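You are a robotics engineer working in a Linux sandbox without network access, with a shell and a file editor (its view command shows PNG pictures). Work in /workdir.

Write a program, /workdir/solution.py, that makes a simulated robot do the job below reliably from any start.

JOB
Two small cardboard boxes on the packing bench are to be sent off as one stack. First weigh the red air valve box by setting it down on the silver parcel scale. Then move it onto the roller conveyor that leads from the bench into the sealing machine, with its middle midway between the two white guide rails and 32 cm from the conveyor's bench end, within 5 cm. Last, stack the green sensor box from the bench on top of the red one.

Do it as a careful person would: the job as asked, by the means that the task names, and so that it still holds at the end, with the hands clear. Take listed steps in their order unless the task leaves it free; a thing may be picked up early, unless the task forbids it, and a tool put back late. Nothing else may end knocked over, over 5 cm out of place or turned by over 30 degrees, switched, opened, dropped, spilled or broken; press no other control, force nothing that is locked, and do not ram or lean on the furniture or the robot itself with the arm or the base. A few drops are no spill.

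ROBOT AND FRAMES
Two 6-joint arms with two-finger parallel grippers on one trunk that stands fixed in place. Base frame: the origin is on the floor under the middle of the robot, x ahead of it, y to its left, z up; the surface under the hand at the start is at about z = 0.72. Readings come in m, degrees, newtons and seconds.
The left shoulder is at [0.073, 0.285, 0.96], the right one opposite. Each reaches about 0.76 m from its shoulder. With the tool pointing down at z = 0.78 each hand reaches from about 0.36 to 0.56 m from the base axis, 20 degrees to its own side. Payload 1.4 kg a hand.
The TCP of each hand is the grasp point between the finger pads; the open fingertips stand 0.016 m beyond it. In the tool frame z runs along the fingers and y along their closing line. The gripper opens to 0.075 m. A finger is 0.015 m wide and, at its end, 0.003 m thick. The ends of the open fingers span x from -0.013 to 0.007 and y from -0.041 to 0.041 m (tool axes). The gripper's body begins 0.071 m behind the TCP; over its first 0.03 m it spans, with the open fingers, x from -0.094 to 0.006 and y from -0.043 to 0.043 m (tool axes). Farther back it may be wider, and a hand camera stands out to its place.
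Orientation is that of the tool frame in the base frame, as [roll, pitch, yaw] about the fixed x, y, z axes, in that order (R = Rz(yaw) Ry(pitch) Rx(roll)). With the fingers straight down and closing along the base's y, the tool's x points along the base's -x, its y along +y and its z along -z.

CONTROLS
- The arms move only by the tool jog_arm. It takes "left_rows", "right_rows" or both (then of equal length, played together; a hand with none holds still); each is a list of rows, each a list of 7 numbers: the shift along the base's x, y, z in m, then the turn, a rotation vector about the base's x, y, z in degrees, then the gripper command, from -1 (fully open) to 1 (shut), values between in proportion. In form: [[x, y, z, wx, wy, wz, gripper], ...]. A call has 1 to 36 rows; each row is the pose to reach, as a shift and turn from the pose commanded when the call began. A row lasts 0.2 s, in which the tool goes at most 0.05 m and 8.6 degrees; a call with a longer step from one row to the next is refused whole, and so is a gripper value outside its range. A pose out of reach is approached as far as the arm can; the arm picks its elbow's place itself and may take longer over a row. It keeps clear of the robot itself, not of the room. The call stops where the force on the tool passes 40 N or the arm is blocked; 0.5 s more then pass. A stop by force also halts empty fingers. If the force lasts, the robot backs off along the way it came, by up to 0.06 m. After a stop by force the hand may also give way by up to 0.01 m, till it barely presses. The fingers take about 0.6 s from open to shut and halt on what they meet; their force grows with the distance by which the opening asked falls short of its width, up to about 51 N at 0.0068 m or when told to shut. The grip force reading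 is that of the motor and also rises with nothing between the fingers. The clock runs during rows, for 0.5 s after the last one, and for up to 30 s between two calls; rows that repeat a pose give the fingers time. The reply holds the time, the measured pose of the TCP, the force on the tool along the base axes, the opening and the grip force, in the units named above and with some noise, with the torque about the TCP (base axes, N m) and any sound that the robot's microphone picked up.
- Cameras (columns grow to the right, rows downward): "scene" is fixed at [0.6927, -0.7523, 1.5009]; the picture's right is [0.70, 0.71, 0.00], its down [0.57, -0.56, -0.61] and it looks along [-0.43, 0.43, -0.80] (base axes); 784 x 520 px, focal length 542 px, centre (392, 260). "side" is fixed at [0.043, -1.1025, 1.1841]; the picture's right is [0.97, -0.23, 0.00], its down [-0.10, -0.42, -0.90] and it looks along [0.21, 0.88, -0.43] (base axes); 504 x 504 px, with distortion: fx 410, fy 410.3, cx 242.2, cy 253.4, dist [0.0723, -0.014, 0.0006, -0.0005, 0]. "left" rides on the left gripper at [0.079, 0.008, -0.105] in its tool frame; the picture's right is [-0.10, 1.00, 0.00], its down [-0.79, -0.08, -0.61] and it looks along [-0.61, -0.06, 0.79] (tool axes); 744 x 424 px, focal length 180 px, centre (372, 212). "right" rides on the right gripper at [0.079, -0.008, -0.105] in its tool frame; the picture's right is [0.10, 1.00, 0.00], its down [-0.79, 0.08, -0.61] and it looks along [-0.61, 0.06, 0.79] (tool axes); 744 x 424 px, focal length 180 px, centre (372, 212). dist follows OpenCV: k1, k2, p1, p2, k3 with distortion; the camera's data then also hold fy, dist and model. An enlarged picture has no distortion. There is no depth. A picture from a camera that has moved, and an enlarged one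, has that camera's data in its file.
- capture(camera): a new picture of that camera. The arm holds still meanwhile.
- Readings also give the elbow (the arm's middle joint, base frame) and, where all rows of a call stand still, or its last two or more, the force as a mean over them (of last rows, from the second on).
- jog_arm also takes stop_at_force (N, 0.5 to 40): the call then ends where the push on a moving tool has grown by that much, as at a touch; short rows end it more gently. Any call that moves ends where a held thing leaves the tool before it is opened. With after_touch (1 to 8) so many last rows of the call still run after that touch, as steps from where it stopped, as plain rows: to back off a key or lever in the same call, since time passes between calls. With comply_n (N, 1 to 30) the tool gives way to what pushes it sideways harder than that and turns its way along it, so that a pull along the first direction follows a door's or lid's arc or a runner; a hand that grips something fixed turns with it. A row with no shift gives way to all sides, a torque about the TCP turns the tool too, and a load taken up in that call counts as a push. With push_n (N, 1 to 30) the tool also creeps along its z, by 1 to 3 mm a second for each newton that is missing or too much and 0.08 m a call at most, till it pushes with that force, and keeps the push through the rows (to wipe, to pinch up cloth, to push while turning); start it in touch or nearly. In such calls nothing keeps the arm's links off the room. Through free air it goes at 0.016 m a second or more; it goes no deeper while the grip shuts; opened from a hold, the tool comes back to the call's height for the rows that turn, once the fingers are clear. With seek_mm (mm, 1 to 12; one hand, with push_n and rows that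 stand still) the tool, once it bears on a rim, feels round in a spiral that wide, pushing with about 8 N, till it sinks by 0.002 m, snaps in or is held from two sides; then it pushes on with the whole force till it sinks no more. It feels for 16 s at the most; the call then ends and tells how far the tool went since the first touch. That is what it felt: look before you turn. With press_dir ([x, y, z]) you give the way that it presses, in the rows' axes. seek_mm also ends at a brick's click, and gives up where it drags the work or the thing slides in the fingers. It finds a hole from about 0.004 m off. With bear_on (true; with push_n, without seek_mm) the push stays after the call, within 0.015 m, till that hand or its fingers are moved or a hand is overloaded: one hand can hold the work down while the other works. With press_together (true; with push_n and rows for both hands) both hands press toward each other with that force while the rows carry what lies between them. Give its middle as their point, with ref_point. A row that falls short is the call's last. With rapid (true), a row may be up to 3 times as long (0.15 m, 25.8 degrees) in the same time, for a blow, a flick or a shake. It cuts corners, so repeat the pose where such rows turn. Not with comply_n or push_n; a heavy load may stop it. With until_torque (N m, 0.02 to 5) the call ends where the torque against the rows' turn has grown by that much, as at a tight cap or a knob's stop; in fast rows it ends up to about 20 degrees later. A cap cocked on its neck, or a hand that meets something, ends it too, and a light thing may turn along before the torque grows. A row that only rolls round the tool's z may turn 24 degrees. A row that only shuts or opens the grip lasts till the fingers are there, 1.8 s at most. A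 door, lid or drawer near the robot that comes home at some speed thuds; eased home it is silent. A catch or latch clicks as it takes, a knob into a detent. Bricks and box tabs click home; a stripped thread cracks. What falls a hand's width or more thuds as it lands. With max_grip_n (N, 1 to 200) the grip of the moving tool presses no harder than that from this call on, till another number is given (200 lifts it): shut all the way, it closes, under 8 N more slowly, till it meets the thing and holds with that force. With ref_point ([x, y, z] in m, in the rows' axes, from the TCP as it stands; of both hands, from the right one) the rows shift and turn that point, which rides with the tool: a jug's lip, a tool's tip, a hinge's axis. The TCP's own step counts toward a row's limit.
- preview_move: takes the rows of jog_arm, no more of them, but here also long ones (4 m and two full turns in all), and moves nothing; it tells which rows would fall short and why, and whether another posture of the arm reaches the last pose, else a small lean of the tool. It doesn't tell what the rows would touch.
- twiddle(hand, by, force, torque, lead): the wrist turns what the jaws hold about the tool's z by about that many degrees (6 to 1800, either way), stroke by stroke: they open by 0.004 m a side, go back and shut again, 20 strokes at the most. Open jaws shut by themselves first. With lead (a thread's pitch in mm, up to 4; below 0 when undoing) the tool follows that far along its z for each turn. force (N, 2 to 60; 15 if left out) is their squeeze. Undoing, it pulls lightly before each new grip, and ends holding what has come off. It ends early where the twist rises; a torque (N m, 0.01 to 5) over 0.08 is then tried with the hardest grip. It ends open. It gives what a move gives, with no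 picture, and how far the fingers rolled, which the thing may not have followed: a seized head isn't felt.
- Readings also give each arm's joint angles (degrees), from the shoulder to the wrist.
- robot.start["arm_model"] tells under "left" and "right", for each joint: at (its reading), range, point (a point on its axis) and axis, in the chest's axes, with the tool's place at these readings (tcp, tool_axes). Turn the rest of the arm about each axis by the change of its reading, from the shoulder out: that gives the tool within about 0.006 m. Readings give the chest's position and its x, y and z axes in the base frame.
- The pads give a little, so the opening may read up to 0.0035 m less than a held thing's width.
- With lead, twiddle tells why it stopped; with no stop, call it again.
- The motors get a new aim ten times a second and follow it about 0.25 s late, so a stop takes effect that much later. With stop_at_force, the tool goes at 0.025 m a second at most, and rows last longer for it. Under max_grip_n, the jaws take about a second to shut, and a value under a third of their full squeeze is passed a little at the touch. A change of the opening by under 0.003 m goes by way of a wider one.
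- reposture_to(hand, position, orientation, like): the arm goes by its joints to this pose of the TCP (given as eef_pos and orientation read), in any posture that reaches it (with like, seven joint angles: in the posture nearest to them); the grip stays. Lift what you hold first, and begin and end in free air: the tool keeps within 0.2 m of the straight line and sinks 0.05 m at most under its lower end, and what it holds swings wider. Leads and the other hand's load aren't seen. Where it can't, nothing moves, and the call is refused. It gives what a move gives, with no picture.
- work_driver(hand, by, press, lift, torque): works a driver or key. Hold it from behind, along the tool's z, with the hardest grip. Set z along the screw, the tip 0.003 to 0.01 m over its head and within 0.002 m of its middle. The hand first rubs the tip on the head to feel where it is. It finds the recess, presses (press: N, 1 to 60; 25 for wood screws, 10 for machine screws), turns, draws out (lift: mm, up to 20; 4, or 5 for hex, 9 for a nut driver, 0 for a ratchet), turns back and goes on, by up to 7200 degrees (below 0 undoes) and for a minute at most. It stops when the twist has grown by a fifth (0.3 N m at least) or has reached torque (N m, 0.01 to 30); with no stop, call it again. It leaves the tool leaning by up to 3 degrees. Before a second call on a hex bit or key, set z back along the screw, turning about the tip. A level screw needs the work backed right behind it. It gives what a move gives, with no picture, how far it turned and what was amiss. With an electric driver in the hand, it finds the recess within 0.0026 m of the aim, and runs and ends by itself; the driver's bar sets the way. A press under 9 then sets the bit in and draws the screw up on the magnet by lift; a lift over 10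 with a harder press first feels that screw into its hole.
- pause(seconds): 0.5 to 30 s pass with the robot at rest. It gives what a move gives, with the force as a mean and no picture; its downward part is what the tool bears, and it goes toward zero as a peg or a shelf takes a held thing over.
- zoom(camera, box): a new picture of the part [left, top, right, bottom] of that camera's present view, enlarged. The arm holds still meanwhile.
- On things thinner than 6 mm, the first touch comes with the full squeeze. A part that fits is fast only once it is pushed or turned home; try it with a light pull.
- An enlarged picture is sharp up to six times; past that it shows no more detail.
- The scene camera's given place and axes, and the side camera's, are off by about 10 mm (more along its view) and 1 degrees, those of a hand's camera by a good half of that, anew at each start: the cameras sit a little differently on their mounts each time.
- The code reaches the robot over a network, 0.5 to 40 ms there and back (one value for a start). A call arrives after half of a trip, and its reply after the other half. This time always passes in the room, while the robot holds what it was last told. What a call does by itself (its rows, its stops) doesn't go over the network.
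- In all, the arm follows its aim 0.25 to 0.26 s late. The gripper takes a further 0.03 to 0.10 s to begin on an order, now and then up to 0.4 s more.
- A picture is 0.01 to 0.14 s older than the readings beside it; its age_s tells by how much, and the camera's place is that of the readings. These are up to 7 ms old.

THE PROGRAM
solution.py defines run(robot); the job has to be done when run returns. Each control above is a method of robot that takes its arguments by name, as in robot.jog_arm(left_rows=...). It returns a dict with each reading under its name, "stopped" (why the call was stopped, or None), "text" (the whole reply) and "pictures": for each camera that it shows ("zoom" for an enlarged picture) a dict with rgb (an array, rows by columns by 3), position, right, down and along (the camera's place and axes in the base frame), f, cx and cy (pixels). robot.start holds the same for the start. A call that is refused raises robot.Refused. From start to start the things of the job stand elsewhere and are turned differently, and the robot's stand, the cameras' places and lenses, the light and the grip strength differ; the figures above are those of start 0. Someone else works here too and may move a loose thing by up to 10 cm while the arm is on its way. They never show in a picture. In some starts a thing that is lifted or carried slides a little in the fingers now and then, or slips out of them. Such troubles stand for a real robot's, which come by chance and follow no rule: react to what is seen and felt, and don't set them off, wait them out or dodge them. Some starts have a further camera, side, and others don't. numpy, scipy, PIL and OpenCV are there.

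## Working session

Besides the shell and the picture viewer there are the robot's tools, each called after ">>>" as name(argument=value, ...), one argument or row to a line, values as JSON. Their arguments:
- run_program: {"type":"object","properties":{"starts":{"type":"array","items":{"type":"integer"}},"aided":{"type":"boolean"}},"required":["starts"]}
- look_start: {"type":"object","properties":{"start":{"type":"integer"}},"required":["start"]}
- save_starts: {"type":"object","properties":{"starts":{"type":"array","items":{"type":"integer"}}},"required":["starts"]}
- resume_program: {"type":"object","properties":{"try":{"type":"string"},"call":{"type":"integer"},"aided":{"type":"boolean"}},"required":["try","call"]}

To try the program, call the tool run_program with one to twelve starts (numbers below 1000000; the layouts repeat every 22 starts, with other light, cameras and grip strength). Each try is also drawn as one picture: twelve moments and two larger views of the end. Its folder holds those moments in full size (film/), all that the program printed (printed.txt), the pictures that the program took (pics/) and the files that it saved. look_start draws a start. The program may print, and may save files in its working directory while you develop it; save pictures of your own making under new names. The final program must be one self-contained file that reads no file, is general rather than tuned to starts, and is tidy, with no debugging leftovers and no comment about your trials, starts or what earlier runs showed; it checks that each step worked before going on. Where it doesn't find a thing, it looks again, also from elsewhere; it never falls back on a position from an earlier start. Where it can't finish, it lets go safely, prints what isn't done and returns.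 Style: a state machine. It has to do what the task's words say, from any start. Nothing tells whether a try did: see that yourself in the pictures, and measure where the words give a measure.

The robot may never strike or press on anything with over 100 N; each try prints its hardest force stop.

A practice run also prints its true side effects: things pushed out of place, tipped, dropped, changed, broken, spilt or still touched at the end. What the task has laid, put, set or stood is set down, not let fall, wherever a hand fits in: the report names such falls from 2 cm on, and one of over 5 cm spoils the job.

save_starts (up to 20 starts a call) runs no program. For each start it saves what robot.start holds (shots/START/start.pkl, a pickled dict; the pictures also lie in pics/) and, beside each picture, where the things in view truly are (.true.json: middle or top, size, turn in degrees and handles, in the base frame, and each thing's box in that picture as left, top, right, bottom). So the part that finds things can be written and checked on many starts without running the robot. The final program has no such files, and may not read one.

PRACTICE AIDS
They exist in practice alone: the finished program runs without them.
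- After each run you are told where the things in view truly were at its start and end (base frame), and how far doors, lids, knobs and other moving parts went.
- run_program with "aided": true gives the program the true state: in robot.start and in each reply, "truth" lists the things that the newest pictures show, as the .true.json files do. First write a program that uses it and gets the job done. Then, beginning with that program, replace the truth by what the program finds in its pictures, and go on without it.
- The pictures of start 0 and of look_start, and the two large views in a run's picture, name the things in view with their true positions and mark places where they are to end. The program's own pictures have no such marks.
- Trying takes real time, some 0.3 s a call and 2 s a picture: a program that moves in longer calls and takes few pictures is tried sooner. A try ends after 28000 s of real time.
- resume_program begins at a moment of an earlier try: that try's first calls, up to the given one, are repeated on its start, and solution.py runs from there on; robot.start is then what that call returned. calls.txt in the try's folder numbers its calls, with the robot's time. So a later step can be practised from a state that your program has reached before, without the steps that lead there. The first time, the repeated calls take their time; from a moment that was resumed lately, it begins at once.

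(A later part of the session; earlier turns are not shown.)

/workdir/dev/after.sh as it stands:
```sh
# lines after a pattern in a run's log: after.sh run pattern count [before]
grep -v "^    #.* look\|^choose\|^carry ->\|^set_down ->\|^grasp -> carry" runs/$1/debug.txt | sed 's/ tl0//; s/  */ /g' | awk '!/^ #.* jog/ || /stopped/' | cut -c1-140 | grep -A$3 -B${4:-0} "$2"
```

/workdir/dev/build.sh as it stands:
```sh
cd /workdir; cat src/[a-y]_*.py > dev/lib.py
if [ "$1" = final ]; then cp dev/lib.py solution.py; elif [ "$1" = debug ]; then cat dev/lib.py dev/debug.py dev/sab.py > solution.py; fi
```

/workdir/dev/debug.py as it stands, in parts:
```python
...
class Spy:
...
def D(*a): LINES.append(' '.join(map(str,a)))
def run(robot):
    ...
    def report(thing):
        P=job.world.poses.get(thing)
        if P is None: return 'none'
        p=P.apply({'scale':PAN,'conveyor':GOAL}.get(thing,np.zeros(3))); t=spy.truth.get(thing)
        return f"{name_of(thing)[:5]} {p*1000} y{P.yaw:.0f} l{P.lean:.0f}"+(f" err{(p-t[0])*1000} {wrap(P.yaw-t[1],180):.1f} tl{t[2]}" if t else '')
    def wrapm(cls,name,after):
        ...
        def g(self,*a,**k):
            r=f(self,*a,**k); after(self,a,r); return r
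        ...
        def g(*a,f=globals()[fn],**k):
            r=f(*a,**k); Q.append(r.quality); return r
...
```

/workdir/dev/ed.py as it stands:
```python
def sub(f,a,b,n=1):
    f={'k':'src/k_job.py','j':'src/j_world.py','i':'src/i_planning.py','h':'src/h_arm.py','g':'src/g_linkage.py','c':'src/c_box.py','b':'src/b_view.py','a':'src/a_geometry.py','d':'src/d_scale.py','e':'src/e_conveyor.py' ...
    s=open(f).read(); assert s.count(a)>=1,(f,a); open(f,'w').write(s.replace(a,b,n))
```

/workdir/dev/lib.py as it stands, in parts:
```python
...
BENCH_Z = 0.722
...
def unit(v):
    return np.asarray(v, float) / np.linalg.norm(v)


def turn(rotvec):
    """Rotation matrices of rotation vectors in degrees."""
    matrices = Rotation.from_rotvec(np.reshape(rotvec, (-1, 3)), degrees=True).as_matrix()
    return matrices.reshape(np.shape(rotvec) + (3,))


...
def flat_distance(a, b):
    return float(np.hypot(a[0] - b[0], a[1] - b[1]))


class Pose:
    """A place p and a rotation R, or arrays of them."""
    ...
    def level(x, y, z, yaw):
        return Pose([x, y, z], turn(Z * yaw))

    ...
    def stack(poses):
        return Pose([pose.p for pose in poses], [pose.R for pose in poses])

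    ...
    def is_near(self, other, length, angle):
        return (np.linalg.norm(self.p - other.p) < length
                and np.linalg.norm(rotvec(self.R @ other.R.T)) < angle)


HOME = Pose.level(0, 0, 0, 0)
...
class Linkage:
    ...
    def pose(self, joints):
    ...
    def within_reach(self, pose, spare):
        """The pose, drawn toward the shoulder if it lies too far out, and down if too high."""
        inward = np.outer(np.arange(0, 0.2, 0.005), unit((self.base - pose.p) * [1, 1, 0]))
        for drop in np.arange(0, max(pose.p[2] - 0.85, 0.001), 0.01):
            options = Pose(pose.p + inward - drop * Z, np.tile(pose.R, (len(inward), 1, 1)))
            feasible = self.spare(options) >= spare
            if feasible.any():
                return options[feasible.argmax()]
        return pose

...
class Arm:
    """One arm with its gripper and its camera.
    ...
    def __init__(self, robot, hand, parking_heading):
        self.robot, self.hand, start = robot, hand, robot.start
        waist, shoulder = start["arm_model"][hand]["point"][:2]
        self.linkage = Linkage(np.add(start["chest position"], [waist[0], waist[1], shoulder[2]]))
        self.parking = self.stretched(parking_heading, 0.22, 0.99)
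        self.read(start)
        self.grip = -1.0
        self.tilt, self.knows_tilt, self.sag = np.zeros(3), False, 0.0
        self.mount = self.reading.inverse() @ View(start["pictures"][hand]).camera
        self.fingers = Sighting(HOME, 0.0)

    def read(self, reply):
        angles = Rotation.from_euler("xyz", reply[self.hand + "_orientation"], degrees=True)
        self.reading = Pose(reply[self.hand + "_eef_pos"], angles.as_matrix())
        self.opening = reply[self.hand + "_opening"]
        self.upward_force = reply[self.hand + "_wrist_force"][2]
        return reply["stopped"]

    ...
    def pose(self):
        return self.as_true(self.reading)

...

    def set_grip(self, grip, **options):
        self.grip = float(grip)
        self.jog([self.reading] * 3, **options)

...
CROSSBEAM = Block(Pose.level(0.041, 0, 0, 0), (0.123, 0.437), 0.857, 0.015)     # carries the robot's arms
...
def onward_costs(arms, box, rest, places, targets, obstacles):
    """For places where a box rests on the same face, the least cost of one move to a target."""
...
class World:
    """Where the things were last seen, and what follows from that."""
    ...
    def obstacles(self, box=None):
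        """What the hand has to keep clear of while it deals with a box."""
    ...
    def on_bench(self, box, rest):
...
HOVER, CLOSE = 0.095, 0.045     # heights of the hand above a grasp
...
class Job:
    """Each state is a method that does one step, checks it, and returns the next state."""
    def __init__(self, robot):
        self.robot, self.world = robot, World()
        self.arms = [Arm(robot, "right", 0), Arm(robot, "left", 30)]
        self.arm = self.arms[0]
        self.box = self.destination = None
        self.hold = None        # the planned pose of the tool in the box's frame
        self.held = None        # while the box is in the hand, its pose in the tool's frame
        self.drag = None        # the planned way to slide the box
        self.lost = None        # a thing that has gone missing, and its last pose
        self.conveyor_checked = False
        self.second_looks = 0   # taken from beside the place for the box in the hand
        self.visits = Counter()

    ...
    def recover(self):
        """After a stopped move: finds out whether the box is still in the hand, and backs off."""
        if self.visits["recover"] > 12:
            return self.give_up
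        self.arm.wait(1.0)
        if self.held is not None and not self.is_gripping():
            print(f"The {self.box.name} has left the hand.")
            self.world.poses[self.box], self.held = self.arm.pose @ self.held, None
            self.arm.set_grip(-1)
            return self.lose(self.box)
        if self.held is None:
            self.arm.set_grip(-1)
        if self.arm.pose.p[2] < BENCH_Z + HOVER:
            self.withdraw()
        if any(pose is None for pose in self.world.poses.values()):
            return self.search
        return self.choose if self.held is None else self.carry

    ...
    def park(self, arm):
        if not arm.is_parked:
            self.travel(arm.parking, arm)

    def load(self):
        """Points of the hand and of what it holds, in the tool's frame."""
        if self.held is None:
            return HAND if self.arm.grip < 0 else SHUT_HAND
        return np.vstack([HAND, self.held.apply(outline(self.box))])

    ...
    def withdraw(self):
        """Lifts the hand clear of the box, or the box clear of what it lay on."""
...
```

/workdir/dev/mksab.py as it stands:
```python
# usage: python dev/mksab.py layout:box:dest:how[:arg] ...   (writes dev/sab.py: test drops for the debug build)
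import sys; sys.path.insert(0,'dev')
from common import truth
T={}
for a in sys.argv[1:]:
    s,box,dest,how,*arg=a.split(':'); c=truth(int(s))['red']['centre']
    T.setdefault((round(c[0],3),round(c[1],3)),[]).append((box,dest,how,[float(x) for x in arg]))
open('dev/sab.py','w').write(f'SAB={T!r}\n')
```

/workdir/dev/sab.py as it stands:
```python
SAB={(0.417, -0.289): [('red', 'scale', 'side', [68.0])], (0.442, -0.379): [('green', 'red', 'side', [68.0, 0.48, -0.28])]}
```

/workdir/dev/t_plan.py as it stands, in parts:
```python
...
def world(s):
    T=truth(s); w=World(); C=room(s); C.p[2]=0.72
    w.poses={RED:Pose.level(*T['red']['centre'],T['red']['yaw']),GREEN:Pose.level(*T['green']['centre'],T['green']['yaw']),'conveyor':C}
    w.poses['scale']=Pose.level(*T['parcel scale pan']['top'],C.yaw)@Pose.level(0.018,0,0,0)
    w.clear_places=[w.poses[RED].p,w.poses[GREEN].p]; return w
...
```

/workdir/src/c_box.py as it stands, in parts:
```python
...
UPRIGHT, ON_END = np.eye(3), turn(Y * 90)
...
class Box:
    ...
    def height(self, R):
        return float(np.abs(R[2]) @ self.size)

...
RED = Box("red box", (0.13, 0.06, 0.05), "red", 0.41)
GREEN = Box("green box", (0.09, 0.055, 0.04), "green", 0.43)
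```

>>> run_program(
  starts=[26,30],
  aided=true,
)

```text
start 26: the program ran to its end; ended at 102 s after 60 calls; force stops 0; side effects: none; picture: runs/017_start26/film.png
truly, at the start (base frame, m): parts pack middle [0.417, -0.289, 0.747], turned 93.0 degrees; parcel scale pan top [0.423, -0.5, 0.74], turned 90.0 degrees; infeed conveyor top [0.025, -0.537, 0.72], turned 90.0 degrees; parts pack middle [0.548, -0.278, 0.742], turned 167.0 degrees; parcel scale middle [0.441, -0.5, 0.731], turned 90.0 degrees; parcel scale tare button middle [0.527, -0.445, 0.741], slid to -0.0 (shut 0.0, open 0.002); measuring jug middle [0.45, 0.18, 0.794], turned 70.0 degrees; first infeed roller middle [0.308, -0.568, 0.698], turned to 0.0 degrees (shut 0.0, open 360.0); second infeed roller middle [0.247, -0.568, 0.698], turned to 0.0 degrees (shut 0.0, open 360.0); third infeed roller middle [0.185, -0.568, 0.698], turned to 0.0 degrees (shut 0.0, open 360.0); fourth infeed roller middle [0.124, -0.568, 0.698], turned to 0.0 degrees (shut 0.0, open 360.0); sealed parcel middle [0.75, -0.53, 0.772], turned 93.0 degrees; fifth infeed roller middle [0.062, -0.568, 0.698], turned to 0.0 degrees (shut 0.0, open 360.0)
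truly, at the end (base frame, m): parts pack middle [0.411, -0.251, 0.747], turned -177.0 degrees; parcel scale pan top [0.423, -0.5, 0.74], turned 90.0 degrees; infeed conveyor top [0.025, -0.537, 0.72], turned 90.0 degrees; parts pack middle [0.548, -0.278, 0.742], turned 167.0 degrees; third infeed roller middle [0.185, -0.568, 0.698], turned to 0.0 degrees (shut 0.0, open 360.0); fourth infeed roller middle [0.124, -0.568, 0.698], turned to 0.0 degrees (shut 0.0, open 360.0); second infeed roller middle [0.247, -0.568, 0.698], turned to 0.0 degrees (shut 0.0, open 360.0); pen pot middle [0.43, 0.59, 0.771], turned 90.0 degrees; fifth infeed roller middle [0.062, -0.568, 0.698], turned to 0.0 degrees (shut 0.0, open 360.0); first infeed roller middle [0.308, -0.568, 0.698], turned to 0.0 degrees (shut 0.0, open 360.0); parcel scale middle [0.441, -0.5, 0.731], turned 90.0 degrees; measuring jug middle [0.45, 0.18, 0.794], turned 70.0 degrees; spray bottle trigger middle [0.596, 0.557, 0.947], turned to -0.0 degrees (shut 0.0, open 20.0); sixth infeed roller middle [0.001, -0.568, 0.698], turned to 0.0 degrees (shut 0.0, open 360.0); parcel scale tare button middle [0.527, -0.445, 0.741], slid to -0.0 (shut 0.0, open 0.002); seventh infeed roller middle [-0.061, -0.568, 0.698], turned to 0.0 degrees (shut 0.0, open 360.0)
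truly, parts that move: parcel scale tare button slides from 0 (shut) to 2 (open) mm: -0 at the start, -0 to -0 on the way, -0 at the end; first infeed roller turns from 0 (shut) to 360 (open) degrees: 0 at the start, 0 to 0 on the way, 0 at the end; second infeed roller turns from 0 (shut) to 360 (open) degrees: 0 at the start, 0 to 0 on the way, 0 at the end; third infeed roller turns from 0 (shut) to 360 (open) degrees: 0 at the start, 0 to 0 on the way, 0 at the end; fourth infeed roller turns from 0 (shut) to 360 (open) degrees: 0 at the start, 0 to 0 on the way, 0 at the end; fifth infeed roller turns from 0 (shut) to 360 (open) degrees: 0 at the start, 0 to 0 on the way, 0 at the end; spray bottle trigger turns from 0 (shut) to 20 (open) degrees: -0 at the start, -0 to -0 on the way, -0 at the end; sixth infeed roller turns from 0 (shut) to 360 (open) degrees: 0 at the start, 0 to 0 on the way, 0 at the end
carry: test drop
The red box has left the hand.
look_again: the arm fell short
approach: the arm fell short
approach: the arm fell short
approach: the arm fell short
approach: the arm fell short
approach: the arm fell short
approach: the arm fell short
approach: the arm fell short
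approach: the arm fell short
approach: the arm fell short
approach: the arm fell short
approach: the arm fell short
give_up: the arm fell short
Not done: weighing the red box; setting it on the conveyor; stacking the green box on it

start 30: the program ran to its end; ended at 136 s after 106 calls; force stops 0; side effects: none; picture: runs/017_start30/film.png
truly, at the start (base frame, m): parts pack middle [0.442, -0.379, 0.747], turned 24.0 degrees; parcel scale pan top [0.512, -0.538, 0.74], turned 90.0 degrees; infeed conveyor top [0.075, -0.537, 0.72], turned 90.0 degrees; parts pack middle [0.597, -0.248, 0.742], turned 16.0 degrees; second infeed roller middle [0.297, -0.568, 0.698], turned to 0.0 degrees (shut 0.0, open 360.0); third infeed roller middle [0.235, -0.568, 0.698], turned to 0.0 degrees (shut 0.0, open 360.0); first infeed roller middle [0.358, -0.568, 0.698], turned to 0.0 degrees (shut 0.0, open 360.0); measuring jug middle [0.5, 0.18, 0.794], turned 70.0 degrees; fourth infeed roller middle [0.174, -0.568, 0.698], turned to 0.0 degrees (shut 0.0, open 360.0); parcel scale middle [0.53, -0.538, 0.731], turned 90.0 degrees; fifth infeed roller middle [0.112, -0.568, 0.698], turned to 0.0 degrees (shut 0.0, open 360.0); parcel scale tare button middle [0.616, -0.483, 0.741], slid to -0.0 (shut 0.0, open 0.002); sixth infeed roller middle [0.051, -0.568, 0.698], turned to 0.0 degrees (shut 0.0, open 360.0); seventh infeed roller middle [-0.011, -0.568, 0.698], turned to 0.0 degrees (shut 0.0, open 360.0)
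truly, at the end (base frame, m): parts pack middle [0.082, -0.537, 0.745], turned 0.0 degrees; parcel scale pan top [0.512, -0.538, 0.74], turned 90.0 degrees; infeed conveyor top [0.075, -0.537, 0.72], turned 90.0 degrees; parts pack middle [0.082, -0.537, 0.79], turned 1.0 degrees; pen pot middle [0.48, 0.59, 0.771], turned 90.0 degrees; measuring jug middle [0.5, 0.18, 0.794], turned 70.0 degrees; second infeed roller middle [0.297, -0.568, 0.698], turned to 0.0 degrees (shut 0.0, open 360.0); third infeed roller middle [0.235, -0.568, 0.698], turned to 0.0 degrees (shut 0.0, open 360.0); first infeed roller middle [0.358, -0.568, 0.698], turned to 0.0 degrees (shut 0.0, open 360.0); fourth infeed roller middle [0.174, -0.568, 0.698], turned to 0.0 degrees (shut 0.0, open 360.0); spray bottle trigger middle [0.646, 0.557, 0.947], turned to -0.0 degrees (shut 0.0, open 20.0); fifth infeed roller middle [0.112, -0.568, 0.698], turned to 0.0 degrees (shut 0.0, open 360.0); parcel scale middle [0.53, -0.538, 0.731], turned 90.0 degrees
truly, parts that move: second infeed roller turns from 0 (shut) to 360 (open) degrees: 0 at the start, 0 to 0 on the way, 0 at the end; third infeed roller turns from 0 (shut) to 360 (open) degrees: 0 at the start, 0 to 0 on the way, 0 at the end; first infeed roller turns from 0 (shut) to 360 (open) degrees: 0 at the start, 0 to 0 on the way, 0 at the end; fourth infeed roller turns from 0 (shut) to 360 (open) degrees: 0 at the start, 0 to 0 on the way, 0 at the end; fifth infeed roller turns from 0 (shut) to 360 (open) degrees: 0 at the start, 0 to 0 on the way, 0 at the end; parcel scale tare button slides from 0 (shut) to 2 (open) mm: -0 at the start, -0 to -0 on the way, -0 at the end; sixth infeed roller turns from 0 (shut) to 360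 (open) degrees: 0 at the start, 0 to 0 on the way, 0 at the end; seventh infeed roller turns from 0 (shut) to 360 (open) degrees: 0 at the start, 0 to 0 on the way, 0 at the end
The red box is weighed.
carry: test drop
The green box has left the hand.
Done: the red box is weighed and lies on the conveyor, with the green box on top.
```

```bash
cd /workdir; sed 's/  */ /g' runs/017_start26/debug.txt | cut -c1-260 | awk '/grasp -> carry/{c=22} c>0{print;c--}'; sh dev/after.sh 017_start30 SABOT 5; tail -c 1500 runs/017_start26/calls.txt
```

```text
grasp -> carry 
 #16 jog r 17 p [ 413.8 -289.7 804. ] F [ 0.8 -0.3 -0.8] o 60.7 26.5 
 #17 jog r 19 p [ 402.2 -288.4 767.9] F [-4.5 2.3 0.3] o 60.7 27.1 
 #18 jog r 3 p [ 402.2 -290.1 763.4] F [ 1.7 -0.4 -0.4] o 74.8 0.0 
 #19 jog r 3 p [ 350.7 -337. 809.7] F [ 3.7 -1. -3.6] o 74.8 0.1 
 #20 jog r 6 p [ 192.3 -318.2 893. ] F [ 2.7 -0.8 -4.2] o 74.8 0.0 
 #21 jog r 3 p [ 191.1 -317.1 893.9] F [ 0.1 1.2 -0.6] o 0.0 42.5 
SABOTAGE ('red', 'scale', 'side', [68.0])
 #23 jog r 3 p [ 191.1 -317.2 893.9] F [ 0.3 -0.3 -0.6] o 74.8 0.1 
recover -> look_again 
 #24 jog r 24 p [ 171.1 -313.9 897.4] F [ 3.1 -1.4 -0.3] o 74.8 0.1 ["right hand out of reach, appro:row 1 (row 1: the arm would meet the robot's body; short by 0.02 m and 0.0 degre"]
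 #26 jog r 3 p [ 171.2 -313.8 897.1] F [ 1.6 -0.5 -0.9] o 74.8 0.0 
recover -> search 
 find red box scene 0.94
search -> choose red b [ 404.6 -235. 747. ] y-177 l0 err[-6.4 16. 0. ] -0.4 tl0 green [ 546.6 -284.8 742. ] y167 l0 err[-1.4 -6.8 0. ] -0.2 tl0 scale [ 420.6 -510.6 740. ] y-0 l0 err[ -2.4 -10.6 0. ] -0.4 tl0 conve [ 15.8 -547.4 720. ] y-1 l0 err[ -9.2 -10.4 0
choose -> approach 
 #28 jog r 26 p [ 171.2 -313.8 897.1] F [ 2.3 -1.6 -1. ] o 74.8 0.0 ["right hand out of reach, appro:row 1 (row 1: the arm would meet the robot's body; short by 0.037 m and 0.0 degr"]
 #30 jog r 3 p [ 171.1 -313.8 897.1] F [ 2.3 -1.8 -1.8] o 74.8 0.1 
recover -> choose 
choose -> approach 
 #31 jog r 26 p [ 171.1 -313.8 897.1] F [ 0.9 -1.2 -1.1] o 74.8 0.1 ["right hand out of reach, appro:row 1 (row 1: the arm would meet the robot's body; short by 0.04 m and 0.0 degre"]
 #33 jog r 3 p [ 171. -313.8 897.1] F [ 1.8 -1.5 -0.9] o 74.8 0.1 
SABOTAGE ('green', 'red', 'side', [68.0, 0.48, -0.28])
recover -> look_again 
look_again -> choose red b [ 63.4 -561.9 745. ] y0 l0 err[-18.6 -24.9 -0. ] 0.4 green [ 480.9 -314.8 742. ] y-8 l0 err[-2.1 11.2 0. ] 0.6 tl
 sight True green [ 485.5 -322.4 742. ] y-9 l0 err[2.5 3.6 0. ] -0.2 q [89.7 99.4] tilt [4.4 6.8 0. ] sag -1.4
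approach -> grasp hold [-0. -0. 5.] [0. 0. 0.]
 sight True green [ 486.8 -325.9 742. ] y-9 l0 err[3.8 0.1 0. ] -0.4 q [91.1 91.1] tilt [4.7 6.7 0. ] sag -1.2
1 0.1 s capture
2 6.9 s jog_arm
3 9.2 s jog_arm
4 9.3 s capture
5 14.0 s jog_arm
6 14.1 s capture
7 15.5 s jog_arm
8 16.2 s jog_arm
9 16.3 s capture
10 18.5 s jog_arm
11 19.2 s jog_arm
12 19.2 s capture
13 21.0 s jog_arm
14 22.2 s jog_arm
15 22.2 s capture
16 26.2 s jog_arm
17 30.6 s jog_arm
18 32.4 s jog_arm
19 33.5 s jog_arm
20 35.3 s jog_arm
21 39.2 s jog_arm
22 40.8 s pause
23 42.3 s jog_arm
24 43.2 s jog_arm
25 44.7 s pause
26 45.9 s jog_arm
27 45.9 s capture
28 48.5 s jog_arm
29 50.1 s pause
30 51.2 s jog_arm
31 53.7 s jog_arm
32 55.2 s pause
33 56.4 s jog_arm
34 58.9 s jog_arm
35 60.5 s pause
36 61.6 s jog_arm
37 64.2 s jog_arm
38 65.7 s pause
39 66.8 s jog_arm
40 69.3 s jog_arm
41 70.8 s pause
42 72.0 s jog_arm
43 74.5 s jog_arm
44 76.0 s pause
45 77.2 s jog_arm
46 79.7 s jog_arm
47 81.2 s pause
48 82.3 s jog_arm
49 84.7 s jog_arm
50 86.2 s pause
51 87.4 s jog_arm
52 89.9 s jog_arm
53 91.4 s pause
54 92.6 s jog_arm
55 95.0 s jog_arm
56 96.5 s pause
57 97.7 s jog_arm
58 100.2 s jog_arm
59 101.4 s jog_arm
60 102.3 s jog_arm
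```

View /workdir/runs/017_start26/film.png

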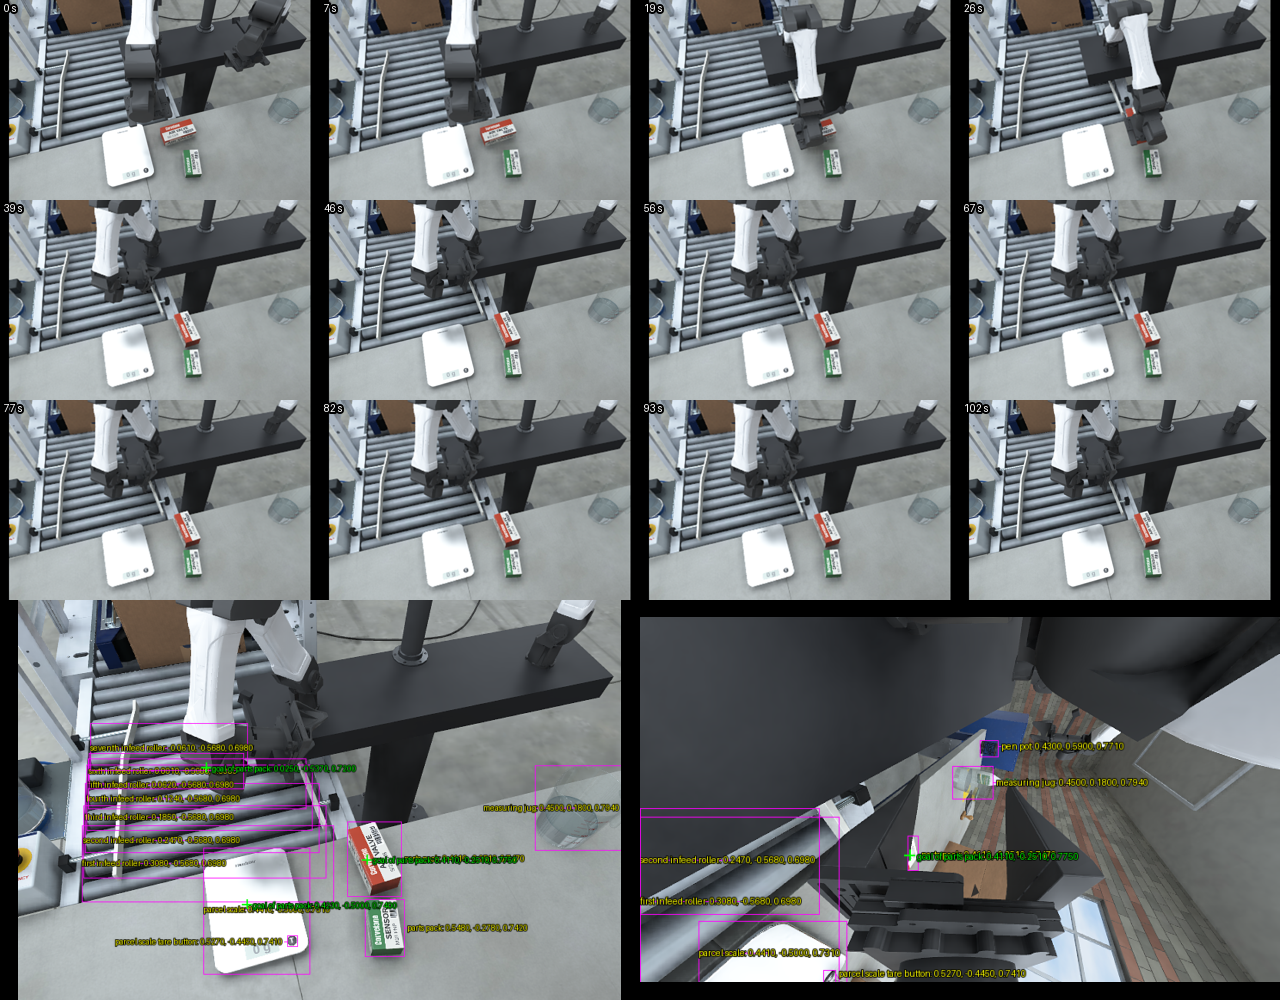

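```bash
cd /workdir; python - <<'E'
import sys; sys.path.insert(0,'dev')
from ed import sub
sub('g','''        inward = np.outer(np.arange(0, 0.2, 0.005), unit((self.base - pose.p) * [1, 1, 0]))
''','''        most = np.clip(flat_distance(self.base, pose.p) - 0.3, 0.001, 0.2)
        inward = np.outer(np.arange(0, most, 0.005), unit((self.base - pose.p) * [1, 1, 0]))
''')
sub('h','''    def set_grip(self''','''    def unwind(self):
        """Goes to the parking pose by the joints, out of a posture that straight moves cannot leave."""
        angles = Rotation.from_matrix(self.parking.R).as_euler("xyz", degrees=True)
        self.read(self.robot.reposture_to(hand=self.hand, position=self.parking.p.tolist(),
                                          orientation=angles.tolist(), like=self.first_joints))

    def set_grip(self''')
sub('h','''        self.grip = -1.0
''','''        self.first_joints, self.grip = list(start[hand + "_joint angles"]), -1.0
''')
sub('k','''        if self.arm.pose.p[2] < BENCH_Z + HOVER:
            self.withdraw()
''','''        is_stuck = self.arm.pose.is_near(self.last_stop, 0.01, 3)
        self.last_stop = self.arm.pose
        if is_stuck and self.held is None:
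            self.arm.unwind()
        elif self.arm.pose.p[2] < BENCH_Z + HOVER:
            self.withdraw()
''')
sub('k','''        self.conveyor_checked = False
''','''        self.last_stop = HOME   # where the hand was when a move last failed
        self.conveyor_checked = False
''')
s=open('dev/debug.py').read()
s+='''    g=Job.choose; T=World.targets; S={'rests':None}
    RESTS={'end':[ON_END],'lie':[ON_END,turn(X*90)],'head':[ON_END,turn(X*180)]}
    def choose(s):
        nxt=g(s)
        for t in todo:
            if t[1]=='any' and s.box.name.startswith(t[0]) and S['rests'] is None:
                todo.remove(t); S['rests']=list(RESTS[t[2]])
        if S['rests']:
            up=s.world.poses[s.box].R[2]; want=S['rests'][0][2]
            if (abs(up@want)>0.9 if abs(want[2])<0.5 else up@want>0.9): S['rests'].pop(0)
            if not S['rests']:
                S['rests']=None; D('SABOTAGE done'); s.park(s.arm); s.world.poses[s.box]=None; return s.search
            s.destination='bench'
        return nxt
    def targets(w,arms,box,dest):
        if not S['rests']: return T(w,arms,box,dest)
        R=S['rests']; spots=w.on_bench(box,R[0])
        if len(R)>1: spots.costs+=np.minimum(onward_costs(arms,box,R[0],spots.poses,w.on_bench(box,R[1]),w.obstacles(box)),20)
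        return spots
    choose.__name__='choose'; Job.choose=choose; World.targets=targets
'''
open('dev/debug.py','w').write(s)
import pickle; d=pickle.load(open('shots/0/start.pkl','rb')); print([k for k in d if 'joint' in k], d['left_joint angles'])
E
sed -n '/^def sabotage/,/^    f=Job.carry/p' dev/debug.py
```

```text
['left_joint angles', 'right_joint angles'] [50.2, 28.8, 0.0, 72.9, 77.9, 89.7, 50.0]
def sabotage(job,spy):
    if RED not in spy.truth: return
    c=spy.truth[RED][0]; todo=next((list(v) for k,v in SAB.items() if flat_distance(k,c)<0.003),[])
    f=Job.carry
```

```bash
cd /workdir; python dev/mksab.py 4:red:any:lie 8:green:any:lie ; sh dev/build.sh debug; python -c "import solution"
```

```text
(no output)
```

>>> run_program(
  starts=[26,30],
  aided=true,
)

```text
start 26: the program ran to its end; ended at 264 s after 174 calls; force stops 0; side effects: pack tipped; picture: runs/018_start26/film.png
truly, at the start (base frame, m): parts pack middle [0.417, -0.289, 0.747], turned 93.0 degrees; parcel scale pan top [0.423, -0.5, 0.74], turned 90.0 degrees; infeed conveyor top [0.025, -0.537, 0.72], turned 90.0 degrees; parts pack middle [0.548, -0.278, 0.742], turned 167.0 degrees; parcel scale middle [0.441, -0.5, 0.731], turned 90.0 degrees; parcel scale tare button middle [0.527, -0.445, 0.741], slid to -0.0 (shut 0.0, open 0.002); measuring jug middle [0.45, 0.18, 0.794], turned 70.0 degrees; first infeed roller middle [0.308, -0.568, 0.698], turned to 0.0 degrees (shut 0.0, open 360.0); second infeed roller middle [0.247, -0.568, 0.698], turned to 0.0 degrees (shut 0.0, open 360.0); third infeed roller middle [0.185, -0.568, 0.698], turned to 0.0 degrees (shut 0.0, open 360.0); fourth infeed roller middle [0.124, -0.568, 0.698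], turned to 0.0 degrees (shut 0.0, open 360.0); sealed parcel middle [0.75, -0.53, 0.772], turned 93.0 degrees; fifth infeed roller middle [0.062, -0.568, 0.698], turned to 0.0 degrees (shut 0.0, open 360.0)
truly, at the end (base frame, m): parts pack middle [0.447, -0.176, 0.787], turned 82.0 degrees; parcel scale pan top [0.423, -0.5, 0.74], turned 90.0 degrees; infeed conveyor top [0.025, -0.537, 0.72], turned 90.0 degrees; parts pack middle [0.548, -0.278, 0.742], turned 167.0 degrees; pen pot middle [0.43, 0.59, 0.771], turned 90.0 degrees; parcel scale middle [0.441, -0.5, 0.731], turned 90.0 degrees; measuring jug middle [0.45, 0.18, 0.794], turned 70.0 degrees; spray bottle trigger middle [0.596, 0.557, 0.947], turned to -0.0 degrees (shut 0.0, open 20.0); parcel scale tare button middle [0.527, -0.445, 0.741], slid to -0.0 (shut 0.0, open 0.002); first infeed roller middle [0.308, -0.568, 0.698], turned to 0.0 degrees (shut 0.0, open 360.0); second infeed roller middle [0.247, -0.568, 0.698], turned to 0.0 degrees (shut 0.0, open 360.0); third infeed roller middle [0.185, -0.568, 0.698], turned to 0.0 degrees (shut 0.0, open 360.0); fourth infeed roller middle [0.124, -0.568, 0.698], turned to 0.0 degrees (shut 0.0, open 360.0)
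truly, parts that move: parcel scale tare button slides from 0 (shut) to 2 (open) mm: -0 at the start, -0 to -0 on the way, -0 at the end; first infeed roller turns from 0 (shut) to 360 (open) degrees: 0 at the start, 0 to 0 on the way, 0 at the end; second infeed roller turns from 0 (shut) to 360 (open) degrees: 0 at the start, 0 to 0 on the way, 0 at the end; third infeed roller turns from 0 (shut) to 360 (open) degrees: 0 at the start, 0 to 0 on the way, 0 at the end; fourth infeed roller turns from 0 (shut) to 360 (open) degrees: 0 at the start, 0 to 0 on the way, 0 at the end; fifth infeed roller turns from 0 (shut) to 360 (open) degrees: 0 at the start, 0 to 0 on the way, 0 at the end; spray bottle trigger turns from 0 (shut) to 20 (open) degrees: -0 at the start, -0 to -0 on the way, -0 at the end; sixth infeed roller turns from 0 (shut) to 360 (open) degrees: 0 at the start, 0 to 0 on the way, 0 at the end
grasp: the hand is empty
The red box has left the hand.
grasp: the hand is empty
The red box has left the hand.
grasp: the hand is empty
The red box has left the hand.
Not done: weighing the red box; setting it on the conveyor; stacking the green box on it

start 30: the program ran to its end; ended at 229 s after 185 calls; force stops 0; side effects: pack tipped; picture: runs/018_start30/film.png
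truly, at the start (base frame, m): parts pack middle [0.442, -0.379, 0.747], turned 24.0 degrees; parcel scale pan top [0.512, -0.538, 0.74], turned 90.0 degrees; infeed conveyor top [0.075, -0.537, 0.72], turned 90.0 degrees; parts pack middle [0.597, -0.248, 0.742], turned 16.0 degrees; second infeed roller middle [0.297, -0.568, 0.698], turned to 0.0 degrees (shut 0.0, open 360.0); third infeed roller middle [0.235, -0.568, 0.698], turned to 0.0 degrees (shut 0.0, open 360.0); first infeed roller middle [0.358, -0.568, 0.698], turned to 0.0 degrees (shut 0.0, open 360.0); measuring jug middle [0.5, 0.18, 0.794], turned 70.0 degrees; fourth infeed roller middle [0.174, -0.568, 0.698], turned to 0.0 degrees (shut 0.0, open 360.0); parcel scale middle [0.53, -0.538, 0.731], turned 90.0 degrees; fifth infeed roller middle [0.112, -0.568, 0.698], turned to 0.0 degrees (shut 0.0, open 360.0); parcel scale tare button middle [0.616, -0.483, 0.741], slid to -0.0 (shut 0.0, open 0.002); sixth infeed roller middle [0.051, -0.568, 0.698], turned to 0.0 degrees (shut 0.0, open 360.0); seventh infeed roller middle [-0.011, -0.568, 0.698], turned to 0.0 degrees (shut 0.0, open 360.0)
truly, at the end (base frame, m): parts pack middle [0.083, -0.536, 0.745], turned 0.0 degrees; parcel scale pan top [0.512, -0.538, 0.74], turned 90.0 degrees; infeed conveyor top [0.075, -0.537, 0.72], turned 90.0 degrees; parts pack middle [0.428, -0.143, 0.767], turned 71.0 degrees; pen pot middle [0.48, 0.59, 0.771], turned 90.0 degrees; second infeed roller middle [0.297, -0.568, 0.698], turned to 0.0 degrees (shut 0.0, open 360.0); third infeed roller middle [0.235, -0.568, 0.698], turned to 0.0 degrees (shut 0.0, open 360.0); measuring jug middle [0.5, 0.18, 0.794], turned 70.0 degrees; first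 infeed roller middle [0.358, -0.568, 0.698], turned to 0.0 degrees (shut 0.0, open 360.0); fourth infeed roller middle [0.174, -0.568, 0.698], turned to 0.0 degrees (shut 0.0, open 360.0); fifth infeed roller middle [0.112, -0.568, 0.698], turned to 0.0 degrees (shut 0.0, open 360.0); parcel scale middle [0.53, -0.538, 0.731], turned 90.0 degrees; spray bottle trigger middle [0.646, 0.557, 0.947], turned to -0.0 degrees (shut 0.0, open 20.0)
truly, parts that move: second infeed roller turns from 0 (shut) to 360 (open) degrees: 0 at the start, 0 to 0 on the way, 0 at the end; third infeed roller turns from 0 (shut) to 360 (open) degrees: 0 at the start, 0 to 0 on the way, 0 at the end; first infeed roller turns from 0 (shut) to 360 (open) degrees: 0 at the start, 0 to 0 on the way, 0 at the end; fourth infeed roller turns from 0 (shut) to 360 (open) degrees: 0 at the start, 0 to 0 on the way, 0 at the end; fifth infeed roller turns from 0 (shut) to 360 (open) degrees: 0 at the start, 0 to 0 on the way, 0 at the end; parcel scale tare button slides from 0 (shut) to 2 (open) mm: -0 at the start, -0 to -0 on the way, -0 at the end; sixth infeed roller turns from 0 (shut) to 360 (open) degrees: 0 at the start, 0 to 0 on the way, 0 at the end; seventh infeed roller turns from 0 (shut) to 360 (open) degrees: 0 at the start, 0 to 0 on the way, 0 at the end
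The red box is weighed.
Not done: stacking the green box on it
```

```bash
cd /workdir; sed -i 's|f"{name_of(thing)\[:5\]} {p\*1000} y{P.yaw:.0f} l{P.lean:.0f}"|f"{name_of(thing)[:5]} {p*1000} y{P.yaw:.0f} l{P.lean:.0f}"+(f"u{np.round(P.R[2],1)}" if P.lean>40 else "")|' dev/debug.py; sh dev/after.sh 018_start26 check_conveyor 44 | grep -v "^ target" | sed 's/tilt.*//' ; echo ....; sh dev/after.sh 018_start30 "sight True green" 400 | grep -v "^ target\|sight True green.* l0 " | sed 's/tilt.*//' | head -34
```

```text
search -> check_conveyor red b [ 412.2 -275. 747. ] y93 l0 err[-4.8 14. 0. ] -0.3 green [ 540.1 -262.1 742. ] y167 l0 err[-7.9 15.9 0. ] -0.
check_conveyor -> choose red b [ 418.6 -297.5 747. ] y93 l0 err[ 1.6 -8.5 0. ] -0.3 green [ 546.5 -284.6 742. ] y167 l0 err[-1.5 -6.6 0. ] -
 sight True red b [ 422.7 -287.2 747. ] y95 l0 err[5.7 1.8 0. ] 2.3 q [93.5 93.5] 
approach -> draw_nearer drag 5.5 [-23.2 55.3 0. ] [ 27.3 -76.2 22.3] [ 92.7 35. -180. ]
 sight True red b [ 415.7 -292.3 747. ] y95 l0 err[-1.3 -3.3 0. ] 1.7 q [89. 89.7] 
 sight True red b [ 415.5 -296.9 747. ] y95 l0 err[-1.5 -7.9 0. ] 1.9 q [75.8 83.2] 
 sight True red b [ 296.5 -290.3 745. ] y9 l0 err[-117.5 -12.3 -2. ] -85.4 q [ 3.6 48.6] 
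 sight True red b [ 417.4 -271.2 747. ] y95 l0 err[3.4 6.8 0. ] 1.3 q [ 0. 96.8] 
draw_nearer -> choose 
 sight True red b [ 418.3 -273.8 747. ] y96 l0 err[4.3 4.2 0. ] 1.8 q [92.3 92.3] 
approach -> draw_nearer drag 10.1 [-25.6 54.2 0. ] [ 30.7 -74.9 22.3] [ 95.3 35. -180. ]
 sight True red b [ 412.9 -280.5 747. ] y95 l0 err[-1.1 -2.5 0. ] 1.0 q [83.8 84.7] 
 sight True red b [ 411.9 -281.7 747. ] y95 l0 err[-2.1 -3.7 0. ] 1.1 q [83.3 83.3] 
 sight True red b [ 282.7 -302.2 732. ] y20 l8 err[-126.3 -35.2 -15. ] -74.4 q [ 2.2 48.1] 
 sight True red b [ 411.9 -264.1 747. ] y96 l0 err[2.9 1.9 0. ] 1.6 q [ 0. 93.7] 
draw_nearer -> choose 
 sight True red b [ 412.3 -263.5 747. ] y96 l0 err[3.3 2.5 0. ] 2.0 q [92.5 92.5] 
approach -> draw_nearer drag 10.1 [-13. 27.1 0. ] [ 31.1 -74.7 22.3] [ 95.6 35. 180. ]
 sight True red b [ 408.1 -268. 747. ] y95 l0 err[-0.9 -2. 0. ] 0.9 q [82.5 90.7] 
 sight True red b [ 406.8 -270.3 747. ] y95 l0 err[-2.2 -4.3 0. ] 1.1 q [71.1 84.8] 
 sight False red b [ 396.4 -248.7 747. ] y95 l0 err[-8.6 4.3 0. ] 1.1 q [ 0. 38.1] 
 sight True red b [ 409.2 -249.9 747. ] y97 l0 err[5.2 3.1 0. ] 2.5 q [92.1 92.1] 
draw_nearer -> choose 
 sight True red b [ 409. -250.4 747. ] y97 l0 err[5. 2.6 0. ] 2.5 q [92.4 92.4] 
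approach -> draw_nearer drag 10.1 [-13.4 26.8 0. ] [ 32.3 -74.2 22.3] [ 96.5 35. -180. ]
 sight True red b [ 403.3 -255.6 747. ] y95 l0 err[-0.7 -2.6 0. ] 1.5 q [84.3 88.8] 
 sight True red b [ 403.8 -265. 747. ] y95 l0 err[ -0.2 -12. 0. ] 1.4 q [72.9 72.9] 
 sight False red b [ 393.1 -243.5 747. ] y95 l0 err[-9.9 5.5 0. ] 0.4 q [ 2.8 41.9] 
 sight True red b [ 406.6 -242.9 747. ] y97 l0 err[4.6 5.1 0. ] 1.7 q [90.7 90.7] 
draw_nearer -> choose 
 sight True red b [ 407.3 -244.5 747. ] y97 l0 err[5.3 3.5 0. ] 1.8 q [92.3 92.3] 
approach -> draw_nearer drag 10.1 [-13.5 26.8 0. ] [ 32.6 -74.1 22.3] [ 96.7 35. -180. ]
 sight True red b [ 401.1 -249.8 747. ] y96 l0 err[-0.9 -1.8 0. ] 0.8 q [78. 86.4] 
 sight True red b [ 400.2 -249.6 747. ] y96 l0 err[-1.8 -1.6 0. ] 1.0 q [62.5 82.1] 
 sight True red b [ 280.2 -257.5 745. ] y7 l180 err[-116.8 -22.5 -2. ] -87.8 q [ 3.1 52.2] 
 sight True red b [ 399.5 -226.9 747. ] y97 l0 err[3.5 6.1 0. ] 2.4 q [ 0. 92.7] 
draw_nearer -> choose 
 sight True red b [ 395.4 -233.3 747. ] y97 l0 err[-0.6 -0.3 0. ] 2.0 q [98.7 98.7] 
approach -> grasp hold [ 0. -0. 15.1] [ -0. 0. -40.]
 sight True red b [ 394.9 -230.5 747. ] y97 l0 err[-1.1 2.5 0. ] 2.2 q [98.8 98.8] 
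 sight True red b [ 396.4 -229.6 747. ] y97 l0 err[0.4 3.4 0. ] 1.9 q [93.6 93.6] 
 held [ 8.6 -0.1 9.8] [ 0.2 39.9 -0. ] q [98.3 98.3]
 held [ 8.6 0.2 10. ] [-0.1 39.9 -0.2] q [90.8 90.8]
....
approach -> draw_nearer drag 10.0 [-82.8 112.9 0. ] [ 20.8 -35.5 17.3] [ 106.3 35. -180. ]
 sight True green [ 604.5 -242.9 749.5] y-164 l90 err[7.5 5.1 7.5] -0.1 q [16.1 62.1] 
draw_nearer -> choose 
approach -> draw_nearer drag 10.0 [-81.6 113.8 0. ] [ 20.4 -35.7 17.3] [ 105.7 35. -180. ]
 sight True green [ 569.6 -198.8 738.4] y16 l8 err[ 0.6 0.2 -3.6] 1.3 q [52.8 62.6] 
 sight True green [ 552.2 -172.1 736.9] y17 l9 err[-0.8 0.9 -5.1] 1.2 q [56.9 57. ] 
 sight True green [ 534.8 -143. 736.7] y16 l9 err[-2.2 2. -5.3] 1.2 q [56.4 58.8] 
 sight True green [ 546.6 -131. 738.9] y16 l5 err[ 9.6 14. -3.1] 0.9 q [99.1 99.1] 
draw_nearer -> choose 
approach -> draw_nearer drag 10.0 [-96.2 -27.4 0. ] [54.6 14.1 18.3] [-164.1 35. 180. ]
draw_nearer -> choose 
approach -> grasp hold [ 0. -0. 5.1] [ -0. 0. -40.]
 held [3.9 0.5 2.6] [-0.6 40.2 -1.1] q [84.3 84.3]
 held [3.5 0.4 1.4] [-0.5 38.8 -1.1] q [75.2 75.2]
 sight True green [ 441.5 -109.5 767. ] y-92 l90 err[-10.5 3.5 -0. ] 21.0 tl90 q [98. 98.] 
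check_placing -> choose 
 sight True green [459.2 -94.2 767. ] y-36 l90 err[ 7.2 18.8 -0. ] 77.4 tl90 q [91.8 91.8] 
approach -> choose 
 sight True green [456.6 -95.2 767. ] y149 l90 err[ 4.6 17.8 -0. ] 82.2 tl90 q [94.5 94.5] 
approach -> draw_nearer drag 10.1 [-26.2 -14.5 0. ] [37.8 16.1 42.3] [-171. 35. 180.]
 sight True green [452.8 -98.4 784.4] y44 l90 err[ 0.8 14.6 17.4] -23.2 tl90 q [99.3 99.3] 
 sight True green [ 454. -100.6 786.5] y68 l90 err[ 2. 12.4 19.5] 0.9 tl90 q [95. 95.] 
 sight True green [ 432.7 -109.9 784.9] y-167 l90 err[ 1.7 12.1 17.9] -19.7 tl90 q [97.9 97.9] 
 sight True green [ 436.1 -108.2 767. ] y-98 l90 err[ 6.1 14.8 -0. ] 13.9 tl90 q [93.7 93.7] 
draw_nearer -> choose 
 sight True green [ 435.9 -107.5 767. ] y-97 l90 err[ 5.9 15.5 -0. ] 14.7 tl90 q [92.7 92.7] 
approach -> draw_nearer drag 10.1 [ -6.4 -29.3 0. ] [ 2.9 33.1 42.3] [-82.4 35. 180. ]
 sight True green [ 429.4 -107.8 767. ] y-11 l90 err[-0.6 15.2 -0. ] -79.2 tl90 q [96.2 96.2] 
 sight True green [ 429. -105.6 767. ] y-97 l90 err[-1. 17.4 -0. ] 15.1 tl90 q [90.6 90.6] 
 sight True green [ 428.3 -130.4 767. ] y-74 l90 err[ 0.3 12.6 -0. ] 7.3 tl90 q [96.4 96.4] 
 sight True green [ 435.3 -126.6 767. ] y150 l90 err[ 7.3 16.4 -0. ] 78.6 tl90 q [91.4 91.4] 
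draw_nearer -> choose 
 sight True green [ 435.7 -128.2 767. ] y157 l90 err[ 7.7 14.8 0. ] 86.0 tl90 q [90.9 92.3] 
approach -> give_up 
```

```bash
cd /workdir; cat > dev/t_right.py <<'E'
import sys; sys.argv=['x']; from t_plan import *
np.set_printoptions(precision=1,suppress=True,linewidth=200)
s=4; r=Rb(); r.start=load(s); arms=[Arm(r,'right',0)]; w=world(s)
for box in (RED,GREEN):
    ob=[CROSSBEAM]; w.clear_places=[np.array([0.45,-0.25,0.74])]; w.poses[GREEN if box is RED else RED]=Pose.level(0.9,0,0.74,0)
    up=w.on_bench(box,UPRIGHT); end=w.on_bench(box,ON_END)
    end.costs+=np.minimum(onward_costs(arms,box,ON_END,end.poses,up,ob),20); print('best end',end.costs.min())
    for name,rest,T in (('end->up',ON_END,up),('side->end',turn(X*90),end),('head->end',turn(X*180),end)):
        print(box.name,name)
        for rad in (0.32,0.38,0.44,0.5,0.56):
            P=Pose.stack([Pose([0.073+rad,-0.285,BENCH_Z+box.height(rest)/2],turn(Z*y)@rest) for y in range(0,360,30)])
            print(rad,onward_costs(arms,box,rest,P,T,ob))
E
cd dev; OMP_NUM_THREADS=1 python t_right.py
```

```text
best end 0.4625
red box end->up
0.32 [inf inf 2.9 0.5 0.5 inf inf inf 0.5 0.5 0.5 inf]
0.38 [inf inf inf 0.5 0.5 inf inf inf 0.5 0.5 inf inf]
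0.44 [inf inf inf 0.5 0.5 inf inf inf 0.5 0.5 inf inf]
0.5 [inf inf inf inf 0.5 inf inf inf 1.1 inf inf inf]
0.56 [inf inf inf inf 0.5 inf inf inf inf inf inf inf]
red box side->end
0.32 [20.5 20.5 20.5 20.4 20.4 20.4 20.4 20.4 20.4 20.4 20.5 20.5]
0.38 [20.5 20.5 20.5 20.4 20.4 20.4 20.4 20.4 20.4 20.4 20.5 20.5]
0.44 [20.5 20.5 20.5 20.4 20.4 20.4 20.4 20.4 20.4 20.4 20.5 20.5]
0.5 [20.5 20.5 20.5 21.  20.4 20.4 20.4 20.4 20.4 20.9 20.5 20.5]
0.56 [20.5 20.5 20.7  inf 20.9 20.4 20.4 20.4 20.7  inf 20.9 20.5]
red box head->end
0.32 [0.9 0.9 0.9 0.9 0.9 0.9 0.9 0.9 0.9 0.9 0.9 0.9]
0.38 [0.9 0.9 0.9 0.9 0.9 0.9 0.9 0.9 0.9 0.9 0.9 0.9]
0.44 [0.9 0.9 0.9 0.9 0.9 0.9 0.9 0.9 0.9 0.9 0.9 0.9]
0.5 [0.9 0.9 0.9 1.6 0.9 0.9 0.9 0.9 0.9 1.6 0.9 0.9]
0.56 [0.9 0.9 1.2 inf 1.4 0.9 0.9 0.9 1.2 inf 1.4 0.9]
best end 0.7892605241095497
green box end->up
0.32 [inf inf 1.  0.8 0.8 inf inf inf 0.8 0.8 0.8 inf]
0.38 [inf inf inf 0.8 0.8 inf inf inf 0.8 0.8 inf inf]
0.44 [inf inf inf 0.8 0.8 inf inf inf 0.8 0.8 inf inf]
0.5 [inf inf inf inf 0.8 inf inf inf inf inf inf inf]
0.56 [inf inf inf inf 0.8 inf inf inf inf inf inf inf]
green box side->end
0.32 [20.5 20.5 20.5 20.5 20.5 20.5 20.5 20.5 20.5 20.5 20.5 20.5]
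0.38 [20.5 20.5 20.5 20.5 20.5 20.5 20.5 20.5 20.5 20.5 20.5 20.5]
0.44 [20.5 20.5 20.5 20.5 20.5 20.5 20.5 20.5 20.5 20.5 20.5 20.5]
0.5 [20.5 20.5 20.5  inf 20.5 20.5 20.5 20.5 20.5 21.8 20.5 20.5]
0.56 [20.5 20.5 20.7  inf 20.9 20.5 20.5 20.5 20.7  inf 20.9 20.5]
green box head->end
0.32 [1.3 1.3 1.3 1.3 1.3 1.3 1.3 1.3 1.3 1.3 1.3 1.3]
0.38 [1.3 1.3 1.3 1.3 1.3 1.3 1.3 1.3 1.3 1.3 1.3 1.3]
0.44 [1.3 1.3 1.3 1.3 1.3 1.3 1.3 1.3 1.3 1.3 1.3 1.3]
0.5 [1.3 1.3 1.3 2.  1.3 1.3 1.3 1.3 1.3 2.  1.3 1.3]
0.56 [1.3 1.3 1.5 inf 1.7 1.3 1.3 1.3 1.5 inf 1.7 1.3]
```

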